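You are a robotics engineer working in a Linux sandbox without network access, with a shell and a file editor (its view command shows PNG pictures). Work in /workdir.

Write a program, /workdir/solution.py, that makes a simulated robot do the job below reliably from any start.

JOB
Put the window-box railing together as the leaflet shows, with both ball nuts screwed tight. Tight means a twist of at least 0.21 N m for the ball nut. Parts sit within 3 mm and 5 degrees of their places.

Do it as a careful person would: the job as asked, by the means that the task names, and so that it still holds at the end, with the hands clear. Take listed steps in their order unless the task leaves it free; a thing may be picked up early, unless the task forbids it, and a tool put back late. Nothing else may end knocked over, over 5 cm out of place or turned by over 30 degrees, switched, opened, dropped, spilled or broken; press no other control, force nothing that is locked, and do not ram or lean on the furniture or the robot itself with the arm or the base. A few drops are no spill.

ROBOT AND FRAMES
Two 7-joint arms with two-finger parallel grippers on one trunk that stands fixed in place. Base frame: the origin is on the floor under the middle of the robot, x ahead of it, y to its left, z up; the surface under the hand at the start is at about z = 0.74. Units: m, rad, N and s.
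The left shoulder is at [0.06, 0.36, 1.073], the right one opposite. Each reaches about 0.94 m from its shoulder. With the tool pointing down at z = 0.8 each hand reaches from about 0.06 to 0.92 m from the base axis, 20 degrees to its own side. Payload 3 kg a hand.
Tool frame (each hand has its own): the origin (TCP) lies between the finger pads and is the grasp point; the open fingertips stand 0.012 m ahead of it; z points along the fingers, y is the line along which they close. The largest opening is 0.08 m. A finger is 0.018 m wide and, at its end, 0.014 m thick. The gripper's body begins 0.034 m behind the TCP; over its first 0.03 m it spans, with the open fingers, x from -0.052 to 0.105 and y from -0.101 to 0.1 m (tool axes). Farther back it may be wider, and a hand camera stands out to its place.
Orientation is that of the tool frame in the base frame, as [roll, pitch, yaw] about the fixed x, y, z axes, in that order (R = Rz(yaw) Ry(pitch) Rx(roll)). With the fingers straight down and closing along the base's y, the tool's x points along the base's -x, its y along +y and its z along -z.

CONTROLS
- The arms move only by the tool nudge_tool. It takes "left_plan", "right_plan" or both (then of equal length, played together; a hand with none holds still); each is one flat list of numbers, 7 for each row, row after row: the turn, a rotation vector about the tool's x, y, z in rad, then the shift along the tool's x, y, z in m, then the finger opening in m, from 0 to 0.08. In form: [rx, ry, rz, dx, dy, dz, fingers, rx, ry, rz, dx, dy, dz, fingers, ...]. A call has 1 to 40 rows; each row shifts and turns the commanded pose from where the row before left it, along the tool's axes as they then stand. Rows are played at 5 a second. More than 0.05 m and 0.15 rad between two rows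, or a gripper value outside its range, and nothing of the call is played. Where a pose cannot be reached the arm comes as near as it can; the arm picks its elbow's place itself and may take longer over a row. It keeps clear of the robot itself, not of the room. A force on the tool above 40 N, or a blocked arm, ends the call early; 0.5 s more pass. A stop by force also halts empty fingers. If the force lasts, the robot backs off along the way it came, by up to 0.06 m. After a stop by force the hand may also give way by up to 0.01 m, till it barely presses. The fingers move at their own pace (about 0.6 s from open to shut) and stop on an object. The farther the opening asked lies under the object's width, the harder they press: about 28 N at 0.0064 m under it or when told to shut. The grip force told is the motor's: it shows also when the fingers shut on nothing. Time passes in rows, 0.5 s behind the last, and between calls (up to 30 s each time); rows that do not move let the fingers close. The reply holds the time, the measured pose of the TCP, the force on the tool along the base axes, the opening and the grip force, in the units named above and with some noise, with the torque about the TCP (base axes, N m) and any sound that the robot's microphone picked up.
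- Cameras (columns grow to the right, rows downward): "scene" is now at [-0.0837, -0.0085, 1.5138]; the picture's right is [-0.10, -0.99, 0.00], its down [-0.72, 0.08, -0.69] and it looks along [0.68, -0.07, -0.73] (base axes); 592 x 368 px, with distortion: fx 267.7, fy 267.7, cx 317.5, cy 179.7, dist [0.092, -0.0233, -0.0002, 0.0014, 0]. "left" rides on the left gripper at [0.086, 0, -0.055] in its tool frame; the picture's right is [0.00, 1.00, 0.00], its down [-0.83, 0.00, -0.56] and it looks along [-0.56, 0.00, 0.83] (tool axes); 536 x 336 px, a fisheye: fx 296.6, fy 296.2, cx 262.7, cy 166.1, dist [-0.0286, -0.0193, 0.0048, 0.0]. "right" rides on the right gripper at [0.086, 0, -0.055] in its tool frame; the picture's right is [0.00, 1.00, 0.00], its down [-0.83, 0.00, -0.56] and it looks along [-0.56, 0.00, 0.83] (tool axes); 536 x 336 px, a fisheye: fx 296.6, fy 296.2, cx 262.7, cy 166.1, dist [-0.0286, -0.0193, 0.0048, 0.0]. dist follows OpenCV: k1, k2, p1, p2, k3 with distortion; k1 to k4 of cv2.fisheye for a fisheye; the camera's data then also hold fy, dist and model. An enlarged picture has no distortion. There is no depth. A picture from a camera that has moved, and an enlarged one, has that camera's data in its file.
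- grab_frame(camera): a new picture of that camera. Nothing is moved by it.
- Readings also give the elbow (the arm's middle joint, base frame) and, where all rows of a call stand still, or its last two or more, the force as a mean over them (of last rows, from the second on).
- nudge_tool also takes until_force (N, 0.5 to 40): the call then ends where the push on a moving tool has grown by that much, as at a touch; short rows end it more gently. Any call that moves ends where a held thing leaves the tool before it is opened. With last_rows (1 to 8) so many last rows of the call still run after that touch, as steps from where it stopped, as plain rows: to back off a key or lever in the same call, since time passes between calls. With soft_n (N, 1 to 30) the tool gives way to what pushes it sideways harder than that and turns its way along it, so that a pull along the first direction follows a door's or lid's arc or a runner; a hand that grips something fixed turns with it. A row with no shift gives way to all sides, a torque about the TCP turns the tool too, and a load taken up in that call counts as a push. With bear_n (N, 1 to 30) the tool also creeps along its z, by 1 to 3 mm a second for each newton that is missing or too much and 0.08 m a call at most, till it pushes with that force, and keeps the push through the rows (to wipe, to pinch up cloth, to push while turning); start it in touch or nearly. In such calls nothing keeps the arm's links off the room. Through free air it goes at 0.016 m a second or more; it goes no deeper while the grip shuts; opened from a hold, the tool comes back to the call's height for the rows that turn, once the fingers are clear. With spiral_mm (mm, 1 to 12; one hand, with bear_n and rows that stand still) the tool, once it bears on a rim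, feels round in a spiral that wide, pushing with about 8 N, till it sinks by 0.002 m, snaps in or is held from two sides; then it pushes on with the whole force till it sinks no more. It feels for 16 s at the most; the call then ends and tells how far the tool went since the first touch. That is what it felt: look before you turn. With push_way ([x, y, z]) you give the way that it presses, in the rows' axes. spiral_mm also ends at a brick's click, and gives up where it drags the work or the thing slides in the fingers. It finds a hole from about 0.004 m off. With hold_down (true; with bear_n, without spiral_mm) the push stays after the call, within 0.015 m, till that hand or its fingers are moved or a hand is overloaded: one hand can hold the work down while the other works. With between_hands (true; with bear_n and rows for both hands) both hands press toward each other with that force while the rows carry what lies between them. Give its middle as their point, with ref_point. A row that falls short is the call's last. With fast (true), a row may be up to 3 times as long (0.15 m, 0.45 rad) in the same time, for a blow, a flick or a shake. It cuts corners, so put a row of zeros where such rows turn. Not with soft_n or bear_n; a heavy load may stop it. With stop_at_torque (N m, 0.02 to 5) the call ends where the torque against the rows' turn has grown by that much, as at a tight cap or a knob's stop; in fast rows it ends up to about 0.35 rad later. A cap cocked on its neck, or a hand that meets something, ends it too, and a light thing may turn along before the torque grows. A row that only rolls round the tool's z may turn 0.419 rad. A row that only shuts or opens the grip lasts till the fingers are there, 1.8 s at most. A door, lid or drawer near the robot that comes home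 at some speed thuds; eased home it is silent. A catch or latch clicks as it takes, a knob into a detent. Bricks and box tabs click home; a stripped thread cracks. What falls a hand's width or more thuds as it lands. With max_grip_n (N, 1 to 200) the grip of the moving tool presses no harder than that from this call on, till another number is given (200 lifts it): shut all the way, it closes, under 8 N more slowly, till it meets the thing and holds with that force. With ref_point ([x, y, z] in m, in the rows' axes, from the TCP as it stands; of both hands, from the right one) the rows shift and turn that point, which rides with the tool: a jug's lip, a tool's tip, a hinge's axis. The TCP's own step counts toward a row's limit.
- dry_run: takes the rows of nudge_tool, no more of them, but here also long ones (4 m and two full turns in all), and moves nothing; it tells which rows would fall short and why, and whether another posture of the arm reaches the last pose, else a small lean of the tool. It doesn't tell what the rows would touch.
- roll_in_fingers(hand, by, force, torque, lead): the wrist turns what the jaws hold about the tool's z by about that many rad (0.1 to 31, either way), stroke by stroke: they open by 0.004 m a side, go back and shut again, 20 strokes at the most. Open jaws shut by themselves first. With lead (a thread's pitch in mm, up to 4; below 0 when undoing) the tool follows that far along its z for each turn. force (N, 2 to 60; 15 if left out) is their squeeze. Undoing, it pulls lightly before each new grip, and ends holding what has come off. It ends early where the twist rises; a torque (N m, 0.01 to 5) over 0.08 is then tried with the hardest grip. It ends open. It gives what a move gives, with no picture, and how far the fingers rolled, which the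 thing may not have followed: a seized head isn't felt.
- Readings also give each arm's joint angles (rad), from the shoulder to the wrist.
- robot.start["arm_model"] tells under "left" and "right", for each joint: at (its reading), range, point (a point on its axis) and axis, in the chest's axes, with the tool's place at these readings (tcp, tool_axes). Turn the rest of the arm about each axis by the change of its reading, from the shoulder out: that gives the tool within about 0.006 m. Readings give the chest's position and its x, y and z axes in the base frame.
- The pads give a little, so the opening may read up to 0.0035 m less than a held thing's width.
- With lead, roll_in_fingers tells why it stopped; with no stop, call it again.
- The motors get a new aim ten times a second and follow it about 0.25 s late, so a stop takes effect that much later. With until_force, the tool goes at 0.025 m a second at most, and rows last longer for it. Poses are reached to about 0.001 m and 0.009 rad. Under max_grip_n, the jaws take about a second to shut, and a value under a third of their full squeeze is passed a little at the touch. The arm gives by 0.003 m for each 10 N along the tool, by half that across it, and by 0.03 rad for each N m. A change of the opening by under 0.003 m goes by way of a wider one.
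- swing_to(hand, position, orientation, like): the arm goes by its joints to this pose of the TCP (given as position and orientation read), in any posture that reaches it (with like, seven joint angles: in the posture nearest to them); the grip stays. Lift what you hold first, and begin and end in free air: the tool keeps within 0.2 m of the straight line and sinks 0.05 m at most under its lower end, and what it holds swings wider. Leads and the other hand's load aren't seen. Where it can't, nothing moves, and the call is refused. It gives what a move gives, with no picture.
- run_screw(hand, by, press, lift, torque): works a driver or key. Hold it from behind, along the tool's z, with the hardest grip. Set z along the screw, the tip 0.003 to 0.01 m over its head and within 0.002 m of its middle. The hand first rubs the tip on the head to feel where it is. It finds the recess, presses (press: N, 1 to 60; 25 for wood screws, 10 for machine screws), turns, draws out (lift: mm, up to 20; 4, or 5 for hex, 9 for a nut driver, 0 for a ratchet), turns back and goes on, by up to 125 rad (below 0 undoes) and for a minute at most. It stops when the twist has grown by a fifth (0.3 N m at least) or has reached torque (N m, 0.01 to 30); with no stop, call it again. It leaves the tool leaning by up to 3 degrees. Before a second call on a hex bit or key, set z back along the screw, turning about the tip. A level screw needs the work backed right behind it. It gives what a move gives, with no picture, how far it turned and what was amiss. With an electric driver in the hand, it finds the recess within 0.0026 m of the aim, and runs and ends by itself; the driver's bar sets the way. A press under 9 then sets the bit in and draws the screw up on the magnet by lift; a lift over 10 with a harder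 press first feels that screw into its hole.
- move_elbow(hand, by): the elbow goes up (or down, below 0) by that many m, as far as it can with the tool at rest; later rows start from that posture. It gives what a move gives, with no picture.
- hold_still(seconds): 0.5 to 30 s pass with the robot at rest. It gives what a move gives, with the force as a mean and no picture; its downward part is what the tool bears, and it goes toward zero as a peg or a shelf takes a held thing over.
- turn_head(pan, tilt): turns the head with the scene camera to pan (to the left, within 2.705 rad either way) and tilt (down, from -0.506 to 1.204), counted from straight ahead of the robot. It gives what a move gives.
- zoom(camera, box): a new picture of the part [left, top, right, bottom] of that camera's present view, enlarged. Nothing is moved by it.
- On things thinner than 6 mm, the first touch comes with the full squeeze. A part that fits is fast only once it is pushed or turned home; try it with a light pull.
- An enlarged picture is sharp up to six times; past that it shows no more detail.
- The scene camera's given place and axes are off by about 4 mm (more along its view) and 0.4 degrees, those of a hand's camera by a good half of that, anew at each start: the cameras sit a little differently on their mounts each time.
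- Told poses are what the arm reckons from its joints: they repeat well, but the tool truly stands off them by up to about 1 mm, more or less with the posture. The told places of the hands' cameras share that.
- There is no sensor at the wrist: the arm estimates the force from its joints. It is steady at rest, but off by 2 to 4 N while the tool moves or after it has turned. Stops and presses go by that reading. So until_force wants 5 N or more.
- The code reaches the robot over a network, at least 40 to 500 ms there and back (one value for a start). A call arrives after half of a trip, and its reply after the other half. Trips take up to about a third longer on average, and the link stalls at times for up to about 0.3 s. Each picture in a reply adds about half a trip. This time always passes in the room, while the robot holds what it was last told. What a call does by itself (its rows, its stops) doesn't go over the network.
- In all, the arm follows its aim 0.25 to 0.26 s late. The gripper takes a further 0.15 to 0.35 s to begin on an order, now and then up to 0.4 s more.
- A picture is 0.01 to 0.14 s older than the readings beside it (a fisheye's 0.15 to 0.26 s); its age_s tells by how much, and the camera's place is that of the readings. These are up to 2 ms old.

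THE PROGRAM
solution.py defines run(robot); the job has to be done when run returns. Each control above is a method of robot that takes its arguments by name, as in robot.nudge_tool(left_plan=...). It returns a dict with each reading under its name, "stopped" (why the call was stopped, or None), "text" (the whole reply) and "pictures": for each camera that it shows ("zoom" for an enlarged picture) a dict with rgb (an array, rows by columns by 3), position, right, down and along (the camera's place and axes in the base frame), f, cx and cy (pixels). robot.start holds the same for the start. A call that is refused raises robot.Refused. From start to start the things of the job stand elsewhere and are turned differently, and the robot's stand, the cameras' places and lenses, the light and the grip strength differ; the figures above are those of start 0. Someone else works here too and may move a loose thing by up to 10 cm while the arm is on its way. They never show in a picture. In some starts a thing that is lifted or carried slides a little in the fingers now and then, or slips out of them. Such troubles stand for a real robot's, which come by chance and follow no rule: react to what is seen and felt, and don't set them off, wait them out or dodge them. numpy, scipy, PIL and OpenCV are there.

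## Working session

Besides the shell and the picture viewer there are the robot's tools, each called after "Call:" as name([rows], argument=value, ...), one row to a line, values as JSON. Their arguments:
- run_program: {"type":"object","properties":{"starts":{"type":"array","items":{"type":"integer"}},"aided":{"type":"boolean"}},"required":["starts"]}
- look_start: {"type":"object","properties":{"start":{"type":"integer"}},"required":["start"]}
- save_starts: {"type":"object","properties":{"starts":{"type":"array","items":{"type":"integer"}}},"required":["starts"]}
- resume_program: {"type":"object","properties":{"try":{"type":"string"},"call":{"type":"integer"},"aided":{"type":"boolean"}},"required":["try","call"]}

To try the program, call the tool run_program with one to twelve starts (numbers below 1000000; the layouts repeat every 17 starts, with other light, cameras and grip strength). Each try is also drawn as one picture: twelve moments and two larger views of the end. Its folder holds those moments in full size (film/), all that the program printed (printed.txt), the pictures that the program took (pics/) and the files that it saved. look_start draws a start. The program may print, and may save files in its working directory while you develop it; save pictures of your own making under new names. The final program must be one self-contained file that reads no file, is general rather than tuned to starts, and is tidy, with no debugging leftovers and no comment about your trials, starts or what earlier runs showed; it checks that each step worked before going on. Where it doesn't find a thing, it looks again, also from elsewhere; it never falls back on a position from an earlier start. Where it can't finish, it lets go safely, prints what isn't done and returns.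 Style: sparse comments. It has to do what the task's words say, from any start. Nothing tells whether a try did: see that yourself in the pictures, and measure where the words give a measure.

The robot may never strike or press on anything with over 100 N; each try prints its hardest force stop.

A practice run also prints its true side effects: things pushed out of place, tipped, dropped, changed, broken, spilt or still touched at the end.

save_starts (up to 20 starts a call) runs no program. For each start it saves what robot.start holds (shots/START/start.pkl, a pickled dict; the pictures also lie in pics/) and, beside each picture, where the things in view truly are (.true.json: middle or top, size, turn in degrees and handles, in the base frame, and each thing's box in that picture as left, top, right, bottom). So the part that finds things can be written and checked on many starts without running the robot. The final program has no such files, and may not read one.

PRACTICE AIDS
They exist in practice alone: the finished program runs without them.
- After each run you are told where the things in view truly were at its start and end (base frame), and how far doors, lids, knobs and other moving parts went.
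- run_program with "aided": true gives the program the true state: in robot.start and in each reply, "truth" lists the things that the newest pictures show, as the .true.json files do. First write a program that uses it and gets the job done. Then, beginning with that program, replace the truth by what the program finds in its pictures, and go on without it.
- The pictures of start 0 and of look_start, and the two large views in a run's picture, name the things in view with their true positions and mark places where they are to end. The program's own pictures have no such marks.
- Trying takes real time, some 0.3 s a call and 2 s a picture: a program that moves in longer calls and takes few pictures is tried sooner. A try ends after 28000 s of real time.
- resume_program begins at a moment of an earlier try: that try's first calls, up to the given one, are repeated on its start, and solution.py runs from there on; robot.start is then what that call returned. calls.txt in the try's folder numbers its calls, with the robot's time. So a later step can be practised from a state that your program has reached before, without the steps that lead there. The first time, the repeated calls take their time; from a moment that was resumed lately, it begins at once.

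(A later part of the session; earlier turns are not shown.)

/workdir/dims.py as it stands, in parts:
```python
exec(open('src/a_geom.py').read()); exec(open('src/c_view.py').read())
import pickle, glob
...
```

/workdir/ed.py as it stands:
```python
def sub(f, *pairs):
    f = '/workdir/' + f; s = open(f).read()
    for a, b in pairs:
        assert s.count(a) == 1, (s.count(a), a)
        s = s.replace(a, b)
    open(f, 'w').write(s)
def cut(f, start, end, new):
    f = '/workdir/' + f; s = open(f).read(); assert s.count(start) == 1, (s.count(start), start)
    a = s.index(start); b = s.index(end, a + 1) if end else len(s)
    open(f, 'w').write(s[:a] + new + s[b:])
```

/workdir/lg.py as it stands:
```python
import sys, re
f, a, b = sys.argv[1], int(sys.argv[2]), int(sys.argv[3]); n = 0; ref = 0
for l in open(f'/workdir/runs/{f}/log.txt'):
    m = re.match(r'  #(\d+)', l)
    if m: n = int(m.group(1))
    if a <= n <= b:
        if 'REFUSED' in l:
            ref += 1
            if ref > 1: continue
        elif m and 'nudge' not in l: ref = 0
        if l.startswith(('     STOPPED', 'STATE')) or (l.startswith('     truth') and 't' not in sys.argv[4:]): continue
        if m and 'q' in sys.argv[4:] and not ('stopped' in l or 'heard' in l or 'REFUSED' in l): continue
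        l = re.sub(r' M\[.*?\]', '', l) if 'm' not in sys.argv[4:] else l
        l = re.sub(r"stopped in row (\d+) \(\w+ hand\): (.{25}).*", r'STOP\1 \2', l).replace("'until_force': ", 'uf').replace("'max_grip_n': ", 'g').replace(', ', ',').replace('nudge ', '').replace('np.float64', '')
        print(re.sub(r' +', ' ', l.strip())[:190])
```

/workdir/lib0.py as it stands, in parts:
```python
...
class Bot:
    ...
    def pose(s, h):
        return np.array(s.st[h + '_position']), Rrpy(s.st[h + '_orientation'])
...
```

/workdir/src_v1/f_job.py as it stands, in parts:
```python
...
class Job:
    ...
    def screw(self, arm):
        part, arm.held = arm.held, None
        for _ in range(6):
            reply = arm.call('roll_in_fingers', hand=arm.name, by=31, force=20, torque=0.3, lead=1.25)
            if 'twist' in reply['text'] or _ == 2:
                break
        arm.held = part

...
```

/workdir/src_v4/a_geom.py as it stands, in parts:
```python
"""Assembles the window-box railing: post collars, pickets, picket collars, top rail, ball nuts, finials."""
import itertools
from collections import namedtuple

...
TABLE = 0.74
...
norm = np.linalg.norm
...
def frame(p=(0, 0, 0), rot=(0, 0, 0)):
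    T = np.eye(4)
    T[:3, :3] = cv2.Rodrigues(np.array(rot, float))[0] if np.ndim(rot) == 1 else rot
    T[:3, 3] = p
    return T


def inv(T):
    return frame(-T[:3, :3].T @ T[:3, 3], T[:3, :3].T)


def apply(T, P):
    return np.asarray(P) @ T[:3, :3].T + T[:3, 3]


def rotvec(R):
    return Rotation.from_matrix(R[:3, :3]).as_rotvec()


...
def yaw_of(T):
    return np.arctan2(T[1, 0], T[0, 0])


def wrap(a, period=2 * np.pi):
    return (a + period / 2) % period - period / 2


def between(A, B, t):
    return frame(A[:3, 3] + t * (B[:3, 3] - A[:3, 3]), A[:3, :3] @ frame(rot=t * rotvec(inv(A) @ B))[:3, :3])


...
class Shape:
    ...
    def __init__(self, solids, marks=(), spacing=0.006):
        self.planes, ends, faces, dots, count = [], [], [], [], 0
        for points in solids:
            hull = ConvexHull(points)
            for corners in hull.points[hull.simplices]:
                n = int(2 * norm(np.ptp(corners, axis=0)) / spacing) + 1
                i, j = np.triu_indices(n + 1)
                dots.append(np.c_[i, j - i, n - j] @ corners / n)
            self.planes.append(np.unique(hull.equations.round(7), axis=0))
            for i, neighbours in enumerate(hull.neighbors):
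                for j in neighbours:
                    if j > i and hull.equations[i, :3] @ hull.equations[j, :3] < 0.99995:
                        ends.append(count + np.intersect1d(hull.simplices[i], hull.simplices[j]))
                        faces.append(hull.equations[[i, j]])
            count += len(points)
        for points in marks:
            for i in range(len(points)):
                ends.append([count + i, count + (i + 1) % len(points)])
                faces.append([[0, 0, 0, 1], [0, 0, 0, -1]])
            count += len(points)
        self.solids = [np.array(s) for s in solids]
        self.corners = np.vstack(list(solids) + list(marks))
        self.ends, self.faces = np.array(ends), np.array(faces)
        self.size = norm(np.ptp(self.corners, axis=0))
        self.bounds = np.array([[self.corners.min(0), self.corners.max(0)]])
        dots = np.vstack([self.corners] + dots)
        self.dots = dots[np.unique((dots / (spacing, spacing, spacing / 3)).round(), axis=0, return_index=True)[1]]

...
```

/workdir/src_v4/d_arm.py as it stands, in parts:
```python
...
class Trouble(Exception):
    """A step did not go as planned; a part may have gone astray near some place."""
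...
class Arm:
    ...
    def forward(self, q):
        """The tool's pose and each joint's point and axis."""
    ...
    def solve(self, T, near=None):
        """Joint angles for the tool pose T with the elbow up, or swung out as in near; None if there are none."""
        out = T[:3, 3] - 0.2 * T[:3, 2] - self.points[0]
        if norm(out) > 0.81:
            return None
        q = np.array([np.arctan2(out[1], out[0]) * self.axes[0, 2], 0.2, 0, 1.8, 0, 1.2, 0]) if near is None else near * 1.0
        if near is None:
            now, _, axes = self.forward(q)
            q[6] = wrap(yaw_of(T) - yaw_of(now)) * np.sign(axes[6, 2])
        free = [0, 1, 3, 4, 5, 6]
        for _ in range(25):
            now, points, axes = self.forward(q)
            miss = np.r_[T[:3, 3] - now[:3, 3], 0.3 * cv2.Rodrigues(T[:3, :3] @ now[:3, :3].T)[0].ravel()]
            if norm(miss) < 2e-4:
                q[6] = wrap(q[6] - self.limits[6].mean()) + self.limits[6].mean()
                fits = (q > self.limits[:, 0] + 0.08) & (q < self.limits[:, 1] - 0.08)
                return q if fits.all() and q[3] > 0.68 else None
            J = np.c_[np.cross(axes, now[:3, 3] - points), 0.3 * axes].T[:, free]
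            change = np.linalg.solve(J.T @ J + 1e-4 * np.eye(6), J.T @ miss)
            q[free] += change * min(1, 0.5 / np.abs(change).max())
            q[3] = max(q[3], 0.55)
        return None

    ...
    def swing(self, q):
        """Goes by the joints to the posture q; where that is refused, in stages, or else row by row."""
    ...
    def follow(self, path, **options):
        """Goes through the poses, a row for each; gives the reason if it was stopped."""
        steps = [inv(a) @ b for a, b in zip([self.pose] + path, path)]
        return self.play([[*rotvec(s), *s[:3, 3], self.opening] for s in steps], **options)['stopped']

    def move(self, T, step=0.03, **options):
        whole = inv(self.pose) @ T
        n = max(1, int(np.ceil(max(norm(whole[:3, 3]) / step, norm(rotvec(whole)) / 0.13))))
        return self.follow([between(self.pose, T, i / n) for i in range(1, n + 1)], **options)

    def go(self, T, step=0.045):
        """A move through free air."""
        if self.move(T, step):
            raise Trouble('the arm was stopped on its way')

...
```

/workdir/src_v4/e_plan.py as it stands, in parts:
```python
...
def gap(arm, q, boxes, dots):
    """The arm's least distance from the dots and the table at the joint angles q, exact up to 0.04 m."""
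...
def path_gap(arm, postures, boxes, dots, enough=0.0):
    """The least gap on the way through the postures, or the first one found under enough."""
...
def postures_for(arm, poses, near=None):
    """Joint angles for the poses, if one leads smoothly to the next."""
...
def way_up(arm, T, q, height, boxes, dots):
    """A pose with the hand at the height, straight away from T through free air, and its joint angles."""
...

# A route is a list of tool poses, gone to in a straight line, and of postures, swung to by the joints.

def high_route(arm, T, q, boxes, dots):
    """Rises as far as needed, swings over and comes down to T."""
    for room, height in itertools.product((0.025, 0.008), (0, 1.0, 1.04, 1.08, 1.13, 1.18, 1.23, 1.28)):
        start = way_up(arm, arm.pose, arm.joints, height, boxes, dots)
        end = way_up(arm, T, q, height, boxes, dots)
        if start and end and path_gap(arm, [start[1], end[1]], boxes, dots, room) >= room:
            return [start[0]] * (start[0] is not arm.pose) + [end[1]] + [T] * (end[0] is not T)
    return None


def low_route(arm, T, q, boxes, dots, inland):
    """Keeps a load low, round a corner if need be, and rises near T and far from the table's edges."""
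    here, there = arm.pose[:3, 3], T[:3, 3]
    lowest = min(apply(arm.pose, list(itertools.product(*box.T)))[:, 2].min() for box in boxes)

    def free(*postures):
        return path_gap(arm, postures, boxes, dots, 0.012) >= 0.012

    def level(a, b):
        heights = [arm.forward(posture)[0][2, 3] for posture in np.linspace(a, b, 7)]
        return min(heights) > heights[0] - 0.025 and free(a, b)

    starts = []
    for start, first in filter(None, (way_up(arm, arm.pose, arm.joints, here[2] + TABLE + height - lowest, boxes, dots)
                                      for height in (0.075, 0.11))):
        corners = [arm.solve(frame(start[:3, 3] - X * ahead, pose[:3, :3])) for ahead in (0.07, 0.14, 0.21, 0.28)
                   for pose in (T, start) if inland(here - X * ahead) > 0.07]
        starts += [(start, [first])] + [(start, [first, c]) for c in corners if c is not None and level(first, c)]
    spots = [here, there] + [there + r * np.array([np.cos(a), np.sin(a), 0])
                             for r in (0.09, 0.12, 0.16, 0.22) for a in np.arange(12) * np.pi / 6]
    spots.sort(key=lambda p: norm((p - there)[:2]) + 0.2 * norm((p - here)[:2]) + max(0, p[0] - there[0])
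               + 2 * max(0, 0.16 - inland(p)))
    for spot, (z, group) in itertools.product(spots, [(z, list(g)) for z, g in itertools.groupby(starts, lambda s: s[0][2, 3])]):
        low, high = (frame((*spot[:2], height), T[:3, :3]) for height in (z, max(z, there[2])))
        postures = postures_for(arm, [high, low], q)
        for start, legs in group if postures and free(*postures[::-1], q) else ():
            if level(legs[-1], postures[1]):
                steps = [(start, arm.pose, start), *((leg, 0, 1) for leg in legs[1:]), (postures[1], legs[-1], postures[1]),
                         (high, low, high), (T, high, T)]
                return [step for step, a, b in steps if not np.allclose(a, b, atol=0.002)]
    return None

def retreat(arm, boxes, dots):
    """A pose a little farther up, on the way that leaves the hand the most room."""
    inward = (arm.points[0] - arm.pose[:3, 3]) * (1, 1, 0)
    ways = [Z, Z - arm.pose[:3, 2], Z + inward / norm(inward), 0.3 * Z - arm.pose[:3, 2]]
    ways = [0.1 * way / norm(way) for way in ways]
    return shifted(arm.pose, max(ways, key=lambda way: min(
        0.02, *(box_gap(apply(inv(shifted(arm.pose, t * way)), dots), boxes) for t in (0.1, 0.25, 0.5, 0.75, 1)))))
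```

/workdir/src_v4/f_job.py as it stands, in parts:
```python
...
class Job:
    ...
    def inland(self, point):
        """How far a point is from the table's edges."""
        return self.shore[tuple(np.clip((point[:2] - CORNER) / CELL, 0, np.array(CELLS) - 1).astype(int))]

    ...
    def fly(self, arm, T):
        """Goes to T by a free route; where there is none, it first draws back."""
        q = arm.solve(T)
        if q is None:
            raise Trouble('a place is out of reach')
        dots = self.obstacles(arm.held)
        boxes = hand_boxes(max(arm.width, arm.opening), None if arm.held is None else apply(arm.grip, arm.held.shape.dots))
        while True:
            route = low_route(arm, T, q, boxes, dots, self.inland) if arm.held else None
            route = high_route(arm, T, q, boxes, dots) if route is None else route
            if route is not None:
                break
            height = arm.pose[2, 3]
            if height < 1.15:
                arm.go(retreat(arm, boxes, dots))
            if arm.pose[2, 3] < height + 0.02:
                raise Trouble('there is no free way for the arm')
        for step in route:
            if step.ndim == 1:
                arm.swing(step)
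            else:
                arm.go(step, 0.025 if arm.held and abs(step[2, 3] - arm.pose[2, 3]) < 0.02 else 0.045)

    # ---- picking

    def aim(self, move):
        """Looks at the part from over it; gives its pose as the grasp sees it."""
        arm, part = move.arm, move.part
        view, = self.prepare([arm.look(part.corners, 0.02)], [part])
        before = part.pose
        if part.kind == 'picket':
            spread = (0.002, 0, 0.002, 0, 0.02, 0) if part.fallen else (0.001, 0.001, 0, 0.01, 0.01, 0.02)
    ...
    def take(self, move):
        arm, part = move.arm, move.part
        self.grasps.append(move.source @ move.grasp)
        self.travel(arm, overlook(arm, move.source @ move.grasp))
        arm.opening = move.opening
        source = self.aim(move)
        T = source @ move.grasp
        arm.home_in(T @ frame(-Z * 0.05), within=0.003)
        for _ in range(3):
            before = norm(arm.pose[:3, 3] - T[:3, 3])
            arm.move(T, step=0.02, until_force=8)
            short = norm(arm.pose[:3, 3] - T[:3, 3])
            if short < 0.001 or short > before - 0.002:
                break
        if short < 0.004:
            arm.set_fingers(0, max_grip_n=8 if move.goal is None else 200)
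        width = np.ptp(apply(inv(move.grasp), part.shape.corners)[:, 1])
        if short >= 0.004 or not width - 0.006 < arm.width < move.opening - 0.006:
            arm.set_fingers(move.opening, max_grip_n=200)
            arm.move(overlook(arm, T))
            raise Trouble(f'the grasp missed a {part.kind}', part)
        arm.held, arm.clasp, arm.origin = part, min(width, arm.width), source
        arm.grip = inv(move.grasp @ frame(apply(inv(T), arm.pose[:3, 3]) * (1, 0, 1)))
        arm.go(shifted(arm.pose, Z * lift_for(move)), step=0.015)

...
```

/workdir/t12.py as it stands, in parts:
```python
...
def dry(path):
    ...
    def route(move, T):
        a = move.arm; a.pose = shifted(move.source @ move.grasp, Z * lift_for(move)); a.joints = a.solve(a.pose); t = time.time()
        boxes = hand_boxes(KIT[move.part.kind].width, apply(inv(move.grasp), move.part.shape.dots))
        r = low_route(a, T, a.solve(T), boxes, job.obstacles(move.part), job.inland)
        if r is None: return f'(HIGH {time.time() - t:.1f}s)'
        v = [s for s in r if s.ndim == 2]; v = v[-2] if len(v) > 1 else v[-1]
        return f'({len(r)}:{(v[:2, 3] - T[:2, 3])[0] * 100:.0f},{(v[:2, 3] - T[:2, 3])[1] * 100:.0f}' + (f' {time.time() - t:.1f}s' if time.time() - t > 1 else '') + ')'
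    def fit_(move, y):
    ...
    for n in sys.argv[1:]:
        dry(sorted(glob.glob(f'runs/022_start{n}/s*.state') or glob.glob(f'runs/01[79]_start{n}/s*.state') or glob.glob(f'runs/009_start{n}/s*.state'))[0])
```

```bash
cd /workdir && grep -h "^take finial" runs/028_start4*/log.txt runs/028_start3[456]/log.txt | sed -E 's/tilt ([0-9]+)/t\1/; s/open [0-9.]+//' | cut -c13-170; python3 lg.py 028_start44 583 592
```

```text
[ 0.7275 -0.044   0.7677] yaw 72 t0 right cost 0.00  hand yaw -108 z [ 0.  0. -1.] > yaw -90 z [ 0.  0. -1.] at [ 0.446 -0.184  0.74 ]
[ 0.4889 -0.4862  0.7677] yaw 68 t0 right cost 0.23  hand yaw -112 z [ 0.  0. -1.] > yaw 180 z [ 0.  0. -1.] at [ 0.589 -0.112  0.954]
[ 0.4456 -0.184   0.7678] yaw 90 t0 right cost 0.38  hand yaw -180 z [ 0.  0. -1.] > yaw -90 z [ 0.  0. -1.] at [ 0.59  -0.056  0.954]
[ 0.6445 -0.3404  0.7677] yaw 21 t0 right cost 0.43  hand yaw -159 z [ 0. -0. -1.] > yaw -90 z [ 0.  0. -1.] at [0.59  0.    0.954]
[ 0.739  -0.2419  0.7677] yaw -1 t0 right cost 0.87  hand yaw 179 z [-0.15  0.   -0.99] > yaw -90 z [-0.   -0.15 -0.99] at [0.59  0.056 0.954]
[ 0.5355 -0.2363  0.7677] yaw 44 t0 right cost 0.98  hand yaw -136 z [ 0.11  0.1  -0.99] > yaw -90 z [ 0.    0.15 -0.99] at [0.591 0.112 0.954]
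[ 0.7343 -0.2569  0.7677] yaw 40 t0 right cost 0.61  hand yaw 130 z [-0.19  0.23 -0.96] > yaw 0 z [ 0.3   0.   -0.96] at [0.57  0.026 0.74 ]
[ 0.7343 -0.0832  0.7677] yaw 67 t0 left cost 0.86  hand yaw 157 z [ 0.14 -0.06 -0.99] > yaw 90 z [ 0.   -0.15 -0.99] at [0.569 0.096 0.74 ]
[ 0.5822 -0.5317  0.7677] yaw 31 t0 right cost 0.31  hand yaw -149 z [ 0. -0. -1.] > yaw 180 z [ 0. -0. -1.] at [ 0.64  -0.111  0.954]
[ 0.591  -0.4384  0.7678] yaw -5 t0 right cost 0.37  hand yaw 175 z [-0.  0. -1.] > yaw -90 z [ 0. -0. -1.] at [ 0.64  -0.055  0.954]
[ 0.7329 -0.4581  0.7677] yaw -6 t0 right cost 0.42  hand yaw 174 z [ 0.  0. -1.] > yaw -90 z [ 0. -0. -1.] at [0.64  0.001 0.954]
[0.5696 0.0256 0.7678] yaw -90 t0 right cost 1.06  hand yaw -180 z [ 0.15  0.   -0.99] > yaw -90 z [ 0.    0.15 -0.99] at [0.64  0.001 0.954]
[0.5695 0.0956 0.7678] yaw 0 t0 right cost 0.63  hand yaw -180 z [ 0.15  0.   -0.99] > yaw -90 z [ 0.    0.15 -0.99] at [0.64  0.057 0.954]
[0.5009 0.1121 0.7678] yaw 36 t0 left cost 0.36  hand yaw 36 z [ 0.  0. -1.] > yaw 90 z [ 0. -0. -1.] at [0.64  0.057 0.954]
[ 0.7496 -0.0276  0.7677] yaw -7 t0 right cost 0.06  hand yaw 173 z [ 0. -0. -1.] > yaw -90 z [-0.  0. -1.] at [0.445 0.045 0.74 ]
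[ 0.4056 -0.3443  0.7677] yaw 48 t0 right cost 0.20  hand yaw -132 z [ 0. -0. -1.] > yaw -180 z [-0.  0. -1.] at [ 0.589 -0.163  0.954]
[0.4454 0.0447 0.7677] yaw 90 t0 right cost 0.33  hand yaw -90 z [-0.  0. -1.] > yaw -90 z [-0.  0. -1.] at [ 0.589 -0.107  0.954]
[ 0.6508 -0.4501  0.7677] yaw -24 t0 right cost 0.35  hand yaw -114 z [ 0. -0. -1.] > yaw -90 z [-0.  0. -1.] at [ 0.589 -0.051  0.954]
[ 0.439  -0.2965  0.7677] yaw -5 t0 right cost 0.35  hand yaw -95 z [ 0. -0. -1.] > yaw -90 z [-0.  0. -1.] at [0.589 0.005 0.954]
[ 0.7384 -0.5374  0.7677] yaw 64 t0 right cost 0.35  hand yaw -116 z [ 0. -0. -1.] > yaw -90 z [-0.  0. -1.] at [0.589 0.061 0.954]
[0.6797 0.0274 0.7677] yaw -5 t0 left cost 0.16  hand yaw 85 z [-0. -0. -1.] > yaw 90 z [ 0. -0. -1.] at [0.745 0.131 0.74 ]
[ 0.6513 -0.4358  0.7677] yaw 38 t0 right cost 0.21  hand yaw -142 z [ 0. -0. -1.] > yaw 179 z [ 0. -0. -1.] at [ 0.586 -0.114  0.954]
[ 0.4392 -0.245   0.7677] yaw 63 t0 right cost 0.32  hand yaw -117 z [-0.  0. -1.] > yaw -91 z [ 0. -0. -1.] at [ 0.586 -0.058  0.954]
[ 0.4512 -0.1473  0.7678] yaw 9 t0 right cost 0.45  hand yaw -171 z [ 0. -0. -1.] > yaw -91 z [ 0. -0. -1.] at [ 0.587 -0.002  0.954]
[ 0.616  -0.3162  0.7677] yaw 19 t0 right cost 0.51  hand yaw -161 z [ 0.  0. -1.] > yaw -91 z [ 0. -0. -1.] at [0.587 0.054 0.954]
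[0.7451 0.1306 0.7677] yaw 0 t0 left cost 1.10  hand yaw -180 z [-0.15 -0.   -0.99] > yaw 89 z [ 0.    0.15 -0.99] at [0.588 0.11  0.954]
[ 0.7682 -0.2546  0.7677] yaw 19 t0 right cost 0.76  hand yaw 109 z [-0.13  0.38 -0.91] > yaw 0 z [ 0.41  0.   -0.91] at [0.621 0.096 0.74 ]
[ 0.8321 -0.0398  0.7678] yaw 57 t0 right cost 1.29  hand yaw -33 z [ 0.44 -0.28 -0.85] > yaw 0 z [ 0.52  0.   -0.85] at [ 0.621 -0.009  0.74 ]
[ 0.7328 -0.4432  0.7677] yaw 31 t0 right cost 0.31  hand yaw -149 z [ 0. -0. -1.] > yaw -180 z [-0.  0. -1.] at [ 0.69  -0.111  0.954]
[ 0.488  -0.2109  0.7677] yaw 28 t0 right cost 0.33  hand yaw -152 z [ 0.  0. -1.] > yaw -90 z [-0.  0. -1.] at [ 0.69  -0.055  0.954]
[ 0.5819 -0.2877  0.7677] yaw 1 t0 right cost 0.35  hand yaw -89 z [ 0. -0. -1.] > yaw -90 z [-0.  0. -1.] at [0.69  0.001 0.954]
[0.6205 0.0956 0.7677] yaw -90 t0 left cost 0.98  hand yaw -180 z [ 0.15  0.   -0.99] > yaw 90 z [ 0.   -0.15 -0.99] at [0.69  0.001 0.954]
[0.5532 0.0817 0.7678] yaw -1 t0 right cost 0.41  hand yaw 179 z [ 0.  0. -1.] > yaw -90 z [-0.  0. -1.] at [0.69  0.001 0.954]
[ 0.6206 -0.0094  0.7677] yaw 90 t0 right cost 0.67  hand yaw -180 z [ 0.15  0.   -0.99] > yaw -90 z [-0.    0.15 -0.99] at [0.69  0.057 0.954]
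[ 0.5513 -0.0215  0.7678] yaw 89 t0 left cost 0.43  hand yaw 179 z [ 0. -0. -1.] > yaw 90 z [-0.  0. -1.] at [0.69  0.057 0.954]
[0.8584 0.0014 0.7677] yaw 33 t0 left cost 2.11  hand yaw 153 z [ 0.46 -0.24 -0.85] > yaw 90 z [ 0.   -0.52 -0.85] at [0.57  0.319 0.74 ]
[0.5699 0.3194 0.7677] yaw -30 t0 left cost 0.23  hand yaw 150 z [-0.  0. -1.] > yaw -180 z [-0.  0. -1.] at [ 0.691 -0.063  0.954]
[ 0.76   -0.3238  0.7677] yaw 23 t0 right cost 0.45  hand yaw -157 z [ 0. -0. -1.] > yaw -90 z [-0.  0. -1.] at [ 0.691 -0.007  0.954]
[ 0.6746 -0.2837  0.7677] yaw 51 t0 right cost 0.40  hand yaw -39 z [ 0. -0. -1.] > yaw -90 z [-0.  0. -1.] at [0.691 0.049 0.954]
[ 0.5923 -0.2574  0.7677] yaw 0 t0 right cost 0.39  hand yaw -90 z [-0. -0. -1.] > yaw -90 z [-0.  0. -1.] at [0.691 0.105 0.954]
[ 0.6045 -0.1721  0.7677] yaw 6 t0 left cost 0.60  hand yaw -174 z [ 0.  0. -1.] > yaw 90 z [-0.  0. -1.] at [0.691 0.161 0.954]
[0.7936 0.0068 0.7677] yaw 10 t0 right cost 0.61  hand yaw 10 z [ 0.29  0.05 -0.96] > yaw -0 z [ 0.3  -0.   -0.96] at [0.569 0.011 0.74 ]
[ 0.4973 -0.3407  0.7677] yaw 35 t0 right cost 0.30  hand yaw -145 z [-0.  0. -1.] > yaw 180 z [ 0.  0. -1.] at [ 0.69  -0.162  0.954]
[ 0.5137 -0.1141  0.7677] yaw 10 t0 right cost 0.35  hand yaw -80 z [ 0.  0. -1.] > yaw -90 z [ 0.  0. -1.] at [ 0.69  -0.106  0.954]
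[ 0.7963 -0.5146  0.7677] yaw 75 t0 right cost 0.36  hand yaw -105 z [ 0.  0. -1.] > yaw -90 z [ 0.  0. -1.] at [ 0.69  -0.05   0.954]
[ 0.7795 -0.4643  0.7677] yaw 30 t0 right cost 0.35  hand yaw -150 z [ 0. -0. -1.] > yaw -90 z [ 0.  0. -1.] at [ 0.69  -0.05   0.954]
[0.5693 0.0106 0.7677] yaw -0 t0 right cost 0.40  hand yaw 180 z [ 0.  0. -1.] > yaw -90 z [ 0.  0. -1.] at [0.69  0.006 0.954]
[ 0.5436 -0.1534  0.751 ] yaw -149 t90 left cost 0.91  hand yaw 121 z [ 0.21 -0.35 -0.91] > yaw 45 z [ 0.59  0.59 -0.56] at [ 0.566 -0.029  0.742]
[ 0.5659 -0.0288  0.7678] yaw 45 t0 left cost 0.42  hand yaw 45 z [ 0. -0. -1.] > yaw 90 z [ 0.  0. -1.] at [0.69  0.062 0.954]
[ 0.8151 -0.086   0.7677] yaw 26 t0 right cost 0.33  hand yaw -154 z [ 0.13  0.07 -0.99] > yaw -180 z [ 0.15  0.   -0.99] at [0.52  0.045 0.74 ]
[ 0.699  -0.4921  0.7677] yaw 58 t0 right cost 0.22  hand yaw -122 z [ 0.  0. -1.] > yaw 178 z [-0. -0. -1.] at [ 0.577 -0.147  0.954]
[ 0.4198 -0.27    0.7677] yaw 88 t0 right cost 0.33  hand yaw -92 z [ 0. -0. -1.] > yaw -92 z [-0. -0. -1.] at [ 0.579 -0.091  0.954]
[ 0.3727 -0.0998  0.7677] yaw 35 t0 right cost 0.33  hand yaw -55 z [ 0. -0. -1.] > yaw -92 z [-0. -0. -1.] at [ 0.582 -0.035  0.954]
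[ 0.4632 -0.4272  0.7677] yaw -11 t0 right cost 0.43  hand yaw -101 z [ 0. -0. -1.] > yaw -92 z [-0. -0. -1.] at [0.584 0.021 0.954]
[0.5196 0.0452 0.7677] yaw 0 t0 right cost 0.87  hand yaw -180 z [ 0.15  0.   -0.99] > yaw -92 z [ 0.01  0.15 -0.99] at [0.586 0.077 0.954]
#584 1289.3 r 7 p[0.7337,-0.4593,0.8156] w0.0418 F[-1.2,-2.9,-0.5] q[-0.0,1.7,0.0,0.7,-0.0]
#585 1291.8 r 3 {uf8} p[0.7321,-0.4582,0.7663] w0.0418 F[0.8,0.1,-2.3] q[-0.0,1.6,0.0,0.7,-0.0]
#586 1293.9 r 2 {g200} p[0.7321,-0.4582,0.7664] w0.0217 F[0.7,0.4,-2.3] q[-0.0,1.6,0.0,0.7,-0.0]
#587 1294.8 r 2 p[0.7326,-0.4583,0.7813] w0.0217 F[-0.3,-0.1,-4.5] q[-0.0,1.7,0.0,0.7,-0.0]
insert
#588 1297.0 r 3 p[0.7316,-0.4585,0.8758] w0.0217 F[0.4,3.2,-1.1] q[-0.0,1.7,0.0,0.8,-0.0]
#589 1299.4 swing r p[0.7782,-0.08,0.8762] w0.0217 F[0.7,2.1,-3.3] q[0.0,1.1,-0.0,1.1,-1.2]
#590 1300.9 r 3 p[0.7783,-0.0789,1.0085] w0.0 F[0.3,0.0,-1.1] q[0.0,1.0,-0.0,1.3,-1.2] ['STOP3 the held thing left the t
TROUBLE a finial slipped out of the fingers
recover
#591 1302.5 r 2 {g200} p[0.7788,-0.0785,1.0077] w0.0496 F[1.2,0.8,-1.1] q[0.0,1.0,-0.0,1.3,-1.2]
look_round
#592 1305.4 swing r p[0.6908,-0.0785,1.07] w0.0496 F[-0.5,-0.5,-1.9] q[-0.0,1.2,0.1,1.5,0.4]
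```

```bash
cd /workdir && cat > e1.py <<'E'
from ed import *
sub('src/a_geom.py', ("import itertools\n", "import functools\nimport itertools\n"),
 ("""        self.bounds = np.array([[self.corners.min(0), self.corners.max(0)]])
""", """        self.bounds = np.array([[self.corners.min(0), self.corners.max(0)]])
        self.boxes = np.array([[solid.min(0), solid.max(0)] for solid in self.solids])
"""))
sub('src/d_arm.py',
 ("""        out = T[:3, 3] - 0.2 * T[:3, 2] - self.points[0]
        if norm(out) > 0.81:
""", """        out = T[:3, 3] - 0.2 * T[:3, 2] - self.points[0]
        if norm(out) > 0.81 or np.hypot(out[0], out[1] + 2 * self.points[0, 1]) < 0.26:
"""),
 ("""    def move(self, T, step=0.03, **options):
        whole = inv(self.pose) @ T
        n = max(1, int(np.ceil(max(norm(whole[:3, 3]) / step, norm(rotvec(whole)) / 0.13))))
        return self.follow([between(self.pose, T, i / n) for i in range(1, n + 1)], **options)

    def go(self, T, step=0.045):
        \"\"\"A move through free air.\"\"\"
        if self.move(T, step):
""", """    def move(self, *poses, step=0.03, **options):
        path = []
        for A, B in zip((self.pose, *poses), poses):
            n = max(1, int(np.ceil(max(norm((B - A)[:3, 3]) / step, norm(rotvec(inv(A) @ B)) / 0.13))))
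            path += [between(A, B, i / n) for i in range(1, n + 1)]
        return self.follow(path, **options)

    def go(self, *poses, step=0.045):
        \"\"\"A move through free air.\"\"\"
        if self.move(*poses, step=step):
"""))
cut('src/e_plan.py', "# A route is a list", "def retreat", '''def high_route(arm, T, q, boxes, dots):
    """Rises as far as needed, swings over and comes down to T: poses to go to straight, and a posture to swing to."""
    for room, height in itertools.product((0.025, 0.008), (0, 1.0, 1.04, 1.08, 1.13, 1.18, 1.23, 1.28)):
        start = way_up(arm, arm.pose, arm.joints, height, boxes, dots)
        end = way_up(arm, T, q, height, boxes, dots)
        if start and end and path_gap(arm, [start[1], end[1]], boxes, dots, room) >= room:
            return [start[0]] * (start[0] is not arm.pose) + [end[1]] + [T] * (end[0] is not T)
    return None


def low_route(arm, T, q, boxes, dots, inland):
    """Poses that keep a load low, round a corner if need be. They rise near T, before it and far from the table's edges."""
    here, there = arm.pose[:3, 3], T[:3, 3]
    corners = np.array([corner for box in boxes for corner in itertools.product(*box.T)])
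    turns = [arm.pose[:3, :3], T[:3, :3], (frame(rot=Z * (np.pi - yaw_of(T))) @ T)[:3, :3]]
    last, last_room = (*there, 1), np.clip(gap(arm, q, boxes, dots) - 0.001, 0.005, 0.012)

    @functools.cache
    def posture(node):
        return arm.solve(frame(node[:3], turns[node[3]]))

    @functools.cache
    def leg(start, end):
        a, b, room = posture(start), posture(end), last_room if end == last else 0.012
        if a is None or b is None or gap(arm, b, boxes, dots) < room:
            return None
        poses = [frame((1 - t) * np.array(start[:3]) + t * np.array(end[:3]), arm.forward(a + t * (b - a))[0][:3, :3])
                 for t in np.linspace(0, 1, int(np.abs(a - b).max() / 0.4) + 2)[1:]]
        postures = min(apply(U, corners)[:, 2].min() for U in poses) > TABLE + 0.015 and postures_for(arm, poses, a)
        return poses if postures and path_gap(arm, [a] + postures, boxes, dots, room) >= room else None

    spots = [here, there] + [there + r * np.array([np.cos(a), np.sin(a), 0])
                             for r in (0.06, 0.085, 0.11, 0.14, 0.2) for a in np.arange(12) * np.pi / 6]
    bends = [here] + [here - X * ahead for ahead in (0.07, 0.14, 0.21, 0.28) if inland(here - X * ahead) > 0.07]
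    routes, clearance = [], apply(arm.pose, corners)[:, 2].min() - TABLE
    for height in (0.035, 0.075, 0.11):
        start = way_up(arm, arm.pose, arm.joints, here[2] + height - clearance, boxes, dots)
        for spot, bend, turn in itertools.product(spots, bends, (1, 2)) if start else ():
            first, z = (*start[0][:3, 3], 0), start[0][2, 3]
            cost = (norm((spot - there)[:2]) + 0.2 * (norm((spot - bend)[:2]) + norm(bend - here)) + 0.5 * height + 0.01 * turn
                    + 2 * np.clip(spot[0] - there[0], 0, 0.07) + 2 * max(0, 0.15 - inland(spot)))
            rest = [(*spot[:2], z, turn), (*spot[:2], max(z, there[2]), turn), last]
            routes += [(cost, [first] + rest)] if bend is here else [
                (cost + 0.01 + 2 * max(0, 0.12 - inland(bend)), [first, (*bend[:2], z, k)] + rest) for k in (turn, 0)]
    for _, nodes in sorted(routes):
        legs = [(a, b) for a, b in zip(nodes, nodes[1:]) if a != b]
        if all(leg(*ends) for ends in legs[::-1]):
            return [frame(nodes[0][:3], turns[0])] + [U for ends in legs for U in leg(*ends)][:-1] + [T]
    return None


''')
cut('src/f_job.py', "        while True:\n            route = low_route", "    # ---- picking", '''        while True:
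            route = arm.held and low_route(arm, T, q, boxes, dots, self.inland)
            if route:
                return arm.go(*route, step=0.024)
            route = high_route(arm, T, q, boxes, dots)
            if route:
                break
            height = arm.pose[2, 3]
            if height < 1.15:
                arm.go(retreat(arm, boxes, dots))
            if arm.pose[2, 3] < height + 0.02:
                raise Trouble('there is no free way for the arm')
        for step in route:
            arm.swing(step) if step.ndim == 1 else arm.go(step)

''')
sub('src/f_job.py', ("""        for _ in range(3):
            before = norm(arm.pose""", """        for _ in range(6):
            before = norm(arm.pose"""))
sub('t12.py', ("""        v = [s for s in r if s.ndim == 2]; v = v[-2] if len(v) > 1 else v[-1]
        return f'({len(r)}:""", """        low = [s for s in r if abs(s[2, 3] - r[0][2, 3]) < 1e-4]; v = low[-1]; L = sum(norm((b - a)[:3, 3]) for a, b in zip(r, r[1:]))
        return f'(z{(r[0][2, 3] - a.pose[2, 3] + 0.015) * 100:.0f} L{L * 100:.0f} y{np.degrees(wrap(yaw_of(v) - yaw_of(T))):.0f}:"""),
 ("glob.glob(f'runs/022_start{n}/s*.state') or", "glob.glob(f'runs/02[278]_start{n}/s*.state') or"))
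E
python3 e1.py && grep -n "\.go(\|\.move(" src/*.py | grep -v "step=\|def " ; (python3 t12.py 44 49 35 & python3 t12.py 36 34 48; wait)
```

```text
src/d_arm.py:126:            self.go(self.forward(like)[0])
src/d_arm.py:156:            stopped = self.move(T)
src/f_job.py:211:                arm.go(retreat(arm, boxes, dots))
src/f_job.py:215:            arm.swing(step) if step.ndim == 1 else arm.go(step)
src/f_job.py:252:            arm.move(overlook(arm, T))
src/f_job.py:314:            arm.go(above) if attempt else self.travel(arm, above)
src/f_job.py:360:        arm.move(arm.pose @ frame(-Z * 0.055))
src/f_job.py:367:        arm.move(arm.pose @ frame(-Z * 0.055))
028_start36 [ 0.59 -0.05] pocR1.0(z8 L49 y-0:-4,-7) pocR0.9(z8 L91 y0:-7,-4 4.0s) [picR0.7(z11 L43 y-0:-3,-5 9.1s) [ 0.06 -0.26]>[-0.07 -0.08] t25] [fiR0.3(z8 L40 y-0:0,0 1.3s) [ 0.23 -0.04]>[-0.07  0.09] t48] piL0.3(z3 L49 y-0:0,0) piL0.1(z3 L41 y-0:0,0) piL0.1(z3 L42 y0:0,0) piL0.1(z3 L27 y0:0,0) piL0.1(z2 L32 y0:-5,3 1.1s) picR1.5(z4 L56 y180:0,-20 6.9s) picR1.5(z11 L20 y-0:-7,-2 1.6s) picR1.2(z11 L47 y-0:-10,-5 3.2s) picR1.9(z8 L76 y-0:-11,0 7.0s) [picR0.8(z4 L30 y0:-3,5) [-0.22 -0.22]>[-0.07 -0.08] t91] picR1.4(z11 L36 y-0:-7,-4 1.4s) raR0.2(z4 L30 y0:-7,4 1.4s) baR0.0(z4 L38 y-0:-10,-5 1.1s) baR0.1(z8 L89 y-0:-8,0) fiR0.2(z8 L79 y0:-8,0 2.2s) fiR0.3(z7 L43 y-90:-8,0) fiR0.3(z8 L39 y-90:-8,0 1.0s) fiR0.3(z4 L69 y-90:-10,-5 1.4s) fiR0.7(z4 L31 y-90:-8,0) 109s
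028_start44 [0.64 0.  ] pocR1.0(z8 L45 y0:-4,-7) [pocR0.4(z8 L23 y0:0,0) [ 0.03 -0.44]>[-0.17 -0.5 ] t6] pocR0.9(z4 L91 y-0:-7,-4) [raR0.4(z4 L15 y0:0,0) [-0.11 -0.05]>[-0.2   0.06] t13] [fiR0.6(z12 L37 y180:12,-7 23.0s) [ 0.09 -0.26]>[-0.07  0.02] t43] [baR0.8(z8 L33 y-0:0,0) [ 0.04 -0.25]>[-0.17 -0.47] t57] [fiL0.9(z8 L26 y90:12,-7 11.2s) [ 0.09 -0.08]>[-0.07  0.09] t97] piL0.2(z3 L41 y-0:0,0) piL0.1(z3 L38 y-0:-7,12 4.9s) piL0.1(z3 L39 y0:-5,3 3.0s) piL0.1(z3 L28 y0:0,0) piL0.1(z2 L23 y0:-5,3) picL1.3(z11 L34 y-0:-8,0) picL1.3(z4 L49 y0:-10,-5 1.1s) picR1.2(z4 L60 y-0:-10,-5 1.4s) picR1.3(z11 L78 y0:-8,0 2.1s) picR1.4(z11 L69 y0:-8,0 1.9s) raR0.2(z3 L36 y0:-7,4 1.3s) baR0.0(z7 L54 y0:-8,0) baR0.3(z8 L85 y-0:-8,0 1.3s) fiR0.2(z8 L64 y0:-10,-5 1.5s) fiR0.3(z3 L71 y-90:-10,-5 1.7s) fiR0.3(z8 L92 y-90:-8,0 2.2s) fiR1.0(z8 L28 y-90:-8,0 1.3s) fiR0.6(z4 L31 y-90:-8,0) 142s
028_start34 [0.69 0.05] pocR0.9(z8 L52 y0:-4,-7) pocR1.2(z4 L76 y-0:-7,-4) [picL0.9(z8 L30 y0:0,0) [0.13 0.04]>[-0.07  0.09] t8] [fiL2.2(z8 L62 y0:-3,-5 4.3s) [ 0.17 -0.05]>[-0.12  0.27] t20] [picL2.0(z8 L27 y180:0,6 1.1s) [ 0.11 -0.1 ]>[-0.07 -0.08] t30] [baR0.4(z8 L25 y0:0,0) [ 0.   -0.24]>[-0.02 -0.47] t38] piL0.2(z3 L43 y-0:0,0) piL0.1(z3 L37 y-0:0,0) piL0.1(z3 L38 y-0:0,0) piL0.1(z3 L30 y0:0,0) piL0.5(z4 L29 y0:0,0) picL1.2(z11 L33 y-0:-8,0) picR1.4(z11 L41 y-0:-8,0 1.3s) picR1.4(z11 L25 y-0:-7,-4) picR1.5(z11 L21 y0:-7,4) picR2.3(z11 L78 y0:-8,0 1.7s) raR0.2(z4 L32 y-0:-7,-4 1.4s) baR0.0(z8 L52 y0:-8,0) [baR0.0(z8 L42 y-0:0,0) [-0.02 -0.47]>[-0.19 -0.12] t67] baL0.1(z8 L55 y0:-8,0) fiL0.2(z8 L63 y-0:-8,0) fiR0.4(z8 L68 y-90:-10,-5 2.6s) fiR0.4(z8 L62 y-90:-10,-5 2.2s) fiR0.4(z8 L69 y-90:-8,0 2.0s) fiL0.6(z8 L55 y90:-10,-5 1.5s) 82s
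028_start49 [0.69 0.  ] pocR0.9(z8 L49 y0:-4,-7) pocR1.0(z11 L72 y-0:-7,-4 1.4s) [picR1.9(z11 L34 y-0:4,7 6.2s) [ 0.1  -0.17]>[-0.09 -0.08] t20] [fiR0.8(z12 L64 y-0:0,0 1.4s) [ 0.08 -0.26]>[-0.07  0.09] t27] [fiR1.3(z8 L25 y0:0,0) [ 0.14 -0.04]>[-0.07 -0.01] t39] piL0.3(z3 L44 y-0:0,0) piL0.1(z3 L37 y-0:0,0) piL0.1(z3 L34 y0:-7,12 5.1s) piL0.1(z2 L36 y0:-5,-3) piL0.1(z2 L25 y0:-5,3) picL1.1(z4 L30 y0:-10,3) picR1.4(z8 L69 y0:-8,0 1.8s) picR1.0(z11 L69 y180:-14,0 3.6s) picR1.1(z11 L92 y0:-8,0 2.1s) picR1.3(z8 L69 y0:-11,0 2.5s) raR0.2(z4 L32 y-0:-7,4 1.3s) baR0.0(z8 L50 y-0:-8,0) [baR0.1(z8 L50 y-0:0,-11 1.8s) [ 0.12 -0.52]>[-0.12 -0.12] t72] baL0.3(z8 L53 y-0:-8,0) fiR0.3(z8 L72 y-0:-8,0 1.7s) fiR0.3(z8 L44 y-90:-8,0) fiR0.3(z4 L55 y-90:-10,-5 1.3s) fiR1.0(z8 L31 y-90:-8,0 1.3s) fiR0.6(z4 L31 y-90:-8,0) 85s
028_start48 [0.59 0.  ] pocR0.9(z11 L31 y90:-7,-4 1.2s) [pocR1.9(z12 L69 y-0:0,0 7.5s) [ 0.05 -0.25]>[-0.17  0.16] t14] pocR1.0(z8 L34 y-0:-7,-4) [raL0.8(HIGH 18.3s) [-0.09  0.02]>[-0.05  0.51] t39] [picR0.7(z8 L36 y-90:0,0) [ 0.11 -0.05]>[-0.15  0.16] t47] [fiL0.3(z4 L14 y-0:0,0) [0.09 0.03]>[0.15 0.13] t73] piL0.2(z2 L52 y0:-6,0) piL0.1(z3 L40 y0:0,0) piL0.1(z3 L33 y0:0,0) piL0.1(z3 L32 y0:0,0) piL0.1(z3 L25 y0:-5,3) picL1.0(z4 L42 y0:-10,5 1.2s) picL1.0(z11 L31 y0:-8,0 1.2s) picL1.1(z4 L43 y0:-10,5 1.4s) picR1.2(z11 L50 y-0:-8,0 1.4s) picR1.7(z8 L67 y-0:-8,0 3.2s) raL0.3(z8 L81 y0:-10,5 5.5s) baR0.1(z7 L46 y-0:-8,0) baR0.3(z11 L70 y180:-10,-5 3.1s) fiR0.2(z4 L72 y0:-10,-5 2.4s) fiR0.3(z8 L45 y-90:-8,0) fiR0.3(z8 L71 y-90:-8,0 1.7s) fiR0.3(z7 L46 y-90:-8,0 1.1s) fiL1.2(z4 L40 y90:12,7 4.1s) 120s
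028_start35 [ 0.69 -0.05] pocR1.0(z4 L35 y0:-6,-10) [pocR1.9(HIGH 24.2s) [ 0.06 -0.24]>[-0.09  0.06] t29] pocR0.9(z4 L35 y-0:-7,-4) [picR1.7(HIGH 32.1s) [ 0.13 -0.14]>[-0.12  0.06] t72] [fiR0.6(z8 L32 y-180:0,-8 2.3s) [0.1  0.06]>[-0.12  0.17] t86] [baR0.3(z4 L19 y0:0,0) [ 0.12 -0.3 ]>[-0.05 -0.36] t93] piR0.5(z4 L43 y0:0,0) piL0.2(z3 L43 y0:0,0) piL0.1(z2 L37 y0:3,5 5.5s) piL0.1(z2 L38 y0:-8,0 1.7s) piL0.0(z2 L25 y0:-5,3) picL1.3(z4 L46 y0:-8,0) picL1.4(z11 L23 y0:-8,0) picR1.2(z11 L67 y0:-8,0 1.6s) picR1.0(z11 L66 y-0:-8,0 1.4s) picR1.5(HIGH 7.8s) [fiR0.0(z4 L11 y0:0,0) [-0.18 -0.06]>[-0.1  -0.11] t129] [fiL0.2(z8 L31 y0:0,0) [-0.12  0.17]>[-0.07  0.45] t134] raR0.2(z8 L40 y0:-7,4 1.8s) baR0.0(z4 L40 y0:0,-14 1.0s) [baR0.0(z4 L23 y-90:0,0) [-0.14 -0.22]>[-0.15 -0.01] t141] baL0.1(z8 L45 y0:-11,0 2.4s) fiR0.3(z8 L46 y0:-8,0) fiR0.3(z8 L87 y-90:-8,0 2.1s) fiR0.3(z8 L88 y-90:-8,0 2.5s) fiR0.4(z4 L43 y-90:-10,-5 1.3s) fiL0.4(z8 L52 y90:-7,12 1.8s) 156s
```

```bash
cd /workdir && cat > e2.py <<'E'
from ed import *
sub('src/e_plan.py', ("for height in (0.035, 0.075, 0.11):", "for height in (0.035, 0.075, 0.11, 0.2, 0.3):"),
("""            cost = (norm((spot - there)[:2]) + 0.2 * (norm((spot - bend)[:2]) + norm(bend - here)) + 0.5 * height + 0.01 * turn
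                    + 2 * np.clip(spot[0] - there[0], 0, 0.07) + 2 * max(0, 0.15 - inland(spot)))
""", """            cost = (norm((spot - there)[:2]) + (0.12 + 2 * height) * (norm((spot - bend)[:2]) + norm(bend - here) + 0.1)
                    + 0.01 * turn + 2 * np.clip(spot[0] - there[0], 0, 0.07) + 2 * max(0, 0.15 - inland(spot)))
"""))
E
python3 e2.py && python3 -m cProfile -s tottime t12.py 35 | head -30 | cut -c1-1200
```

```text
028_start35 [ 0.69 -0.05] pocR1.0(z4 L35 y0:-6,-10) [pocR1.9(z21 L60 y-0:0,0 7.8s) [ 0.06 -0.24]>[-0.09  0.06] t15] pocR0.9(z4 L35 y-0:-7,-4) [picR1.7(z20 L48 y0:0,0 4.7s) [ 0.13 -0.14]>[-0.12  0.06] t32] [fiR0.6(z21 L41 y0:0,0 2.4s) [0.1  0.06]>[-0.12  0.17] t48] [baR0.3(z4 L19 y0:0,0) [ 0.12 -0.3 ]>[-0.05 -0.36] t56] piR0.5(z4 L43 y0:0,0) piL0.2(z3 L43 y0:0,0) piL0.1(z2 L37 y0:3,5 4.1s) piL0.1(z2 L38 y0:-8,0 1.5s) piL0.0(z2 L25 y0:-5,3) picL1.3(z4 L46 y0:-8,0) picL1.4(z11 L23 y0:-8,0) picR1.2(z8 L67 y0:-10,-5 2.1s) picR1.0(z8 L67 y-0:-10,-5 1.7s) picR1.5(z20 L50 y0:-5,-3 3.5s) [fiR0.0(z4 L11 y0:0,0) [-0.18 -0.06]>[-0.1  -0.11] t86] [fiL0.2(z8 L31 y0:0,0) [-0.12  0.17]>[-0.07  0.45] t91] raR0.2(z20 L27 y0:0,0) baR0.0(z4 L40 y0:0,-14) [baR0.0(z4 L23 y-90:0,0) [-0.14 -0.22]>[-0.15 -0.01] t97] baL0.1(z20 L27 y0:-5,-3 1.8s) fiR0.3(z8 L46 y0:-8,0) fiR0.3(z8 L87 y-90:-8,0 2.8s) fiR0.3(z8 L88 y-90:-8,0 3.2s) fiR0.4(z4 L43 y-90:-10,-5 1.3s) fiL0.4(z8 L52 y90:-7,12 1.8s) 112s
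         52255162 function calls (52228408 primitive calls) in 112.860 seconds

   Ordered by: internal time

   ncalls  tottime  percall  cumtime  percall filename:lineno(function)
  1161530   22.948    0.000   22.948    0.000 {method 'reduce' of 'numpy.ufunc' objects}
    41736   18.819    0.000   71.444    0.002 e_plan.py:35(gap)
    43691   15.394    0.000   26.879    0.001 a_geom.py:80(box_gap)
   205111    9.805    0.000   22.379    0.000 d_arm.py:62(forward)
  2067519    9.633    0.000    9.633    0.000 {Rodrigues}
   255924    5.883    0.000    5.911    0.000 a_geom.py:29(apply)
  2056836    3.098    0.000    8.916    0.000 a_geom.py:18(frame)
   603869    2.893    0.000   16.689    0.000 _linalg.py:2623(norm)
  2357145    2.767    0.000    3.812    0.000 _twodim_base_impl.py:176(eye)
    31417    2.745    0.000   27.066    0.001 d_arm.py:72(solve)
   219915    1.575    0.000    2.162    0.000 _index_tricks_impl.py:344(__getitem__)
    95196    1.009    0.000    3.475    0.000 numeric.py:1556(cross)
  1923363    0.896    0.000    0.896    0.000 {built-in method numpy.array}
   571280    0.865    0.000    1.350    0.000 numeric.py:1420(normalize_axis_tuple)
    41736    0.699    0.000    5.399    0.000 d_arm.py:95(links)
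  2357447    0.691    0.000    0.691    0.000 {built-in method numpy.zeros}
   375428    0.635    0.000    0.635    0.000 _methods.py:98(_clip)
   285640    0.603    0.000    2.230    0.000 numeric.py:1482(moveaxis)
       81    0.600    0.007    6.383    0.079 e_plan.py:156(shifting_moves)
    95196    0.563    0.000    1.365    0.000 _linalg.py:382(solve)
  3818049    0.559    0.000    0.559    0.000 {method 'append' of 'list' objects}
  2511215    0.450    0.000    0.562    0.000 fromnumeric.py:3523(ndim)
  5298919    0.409    0.000    0.409    0.000 {built-in method _operator.index}
       27    0.398    0.015   45.270    1.677 e_plan.py:240(low_route)
```

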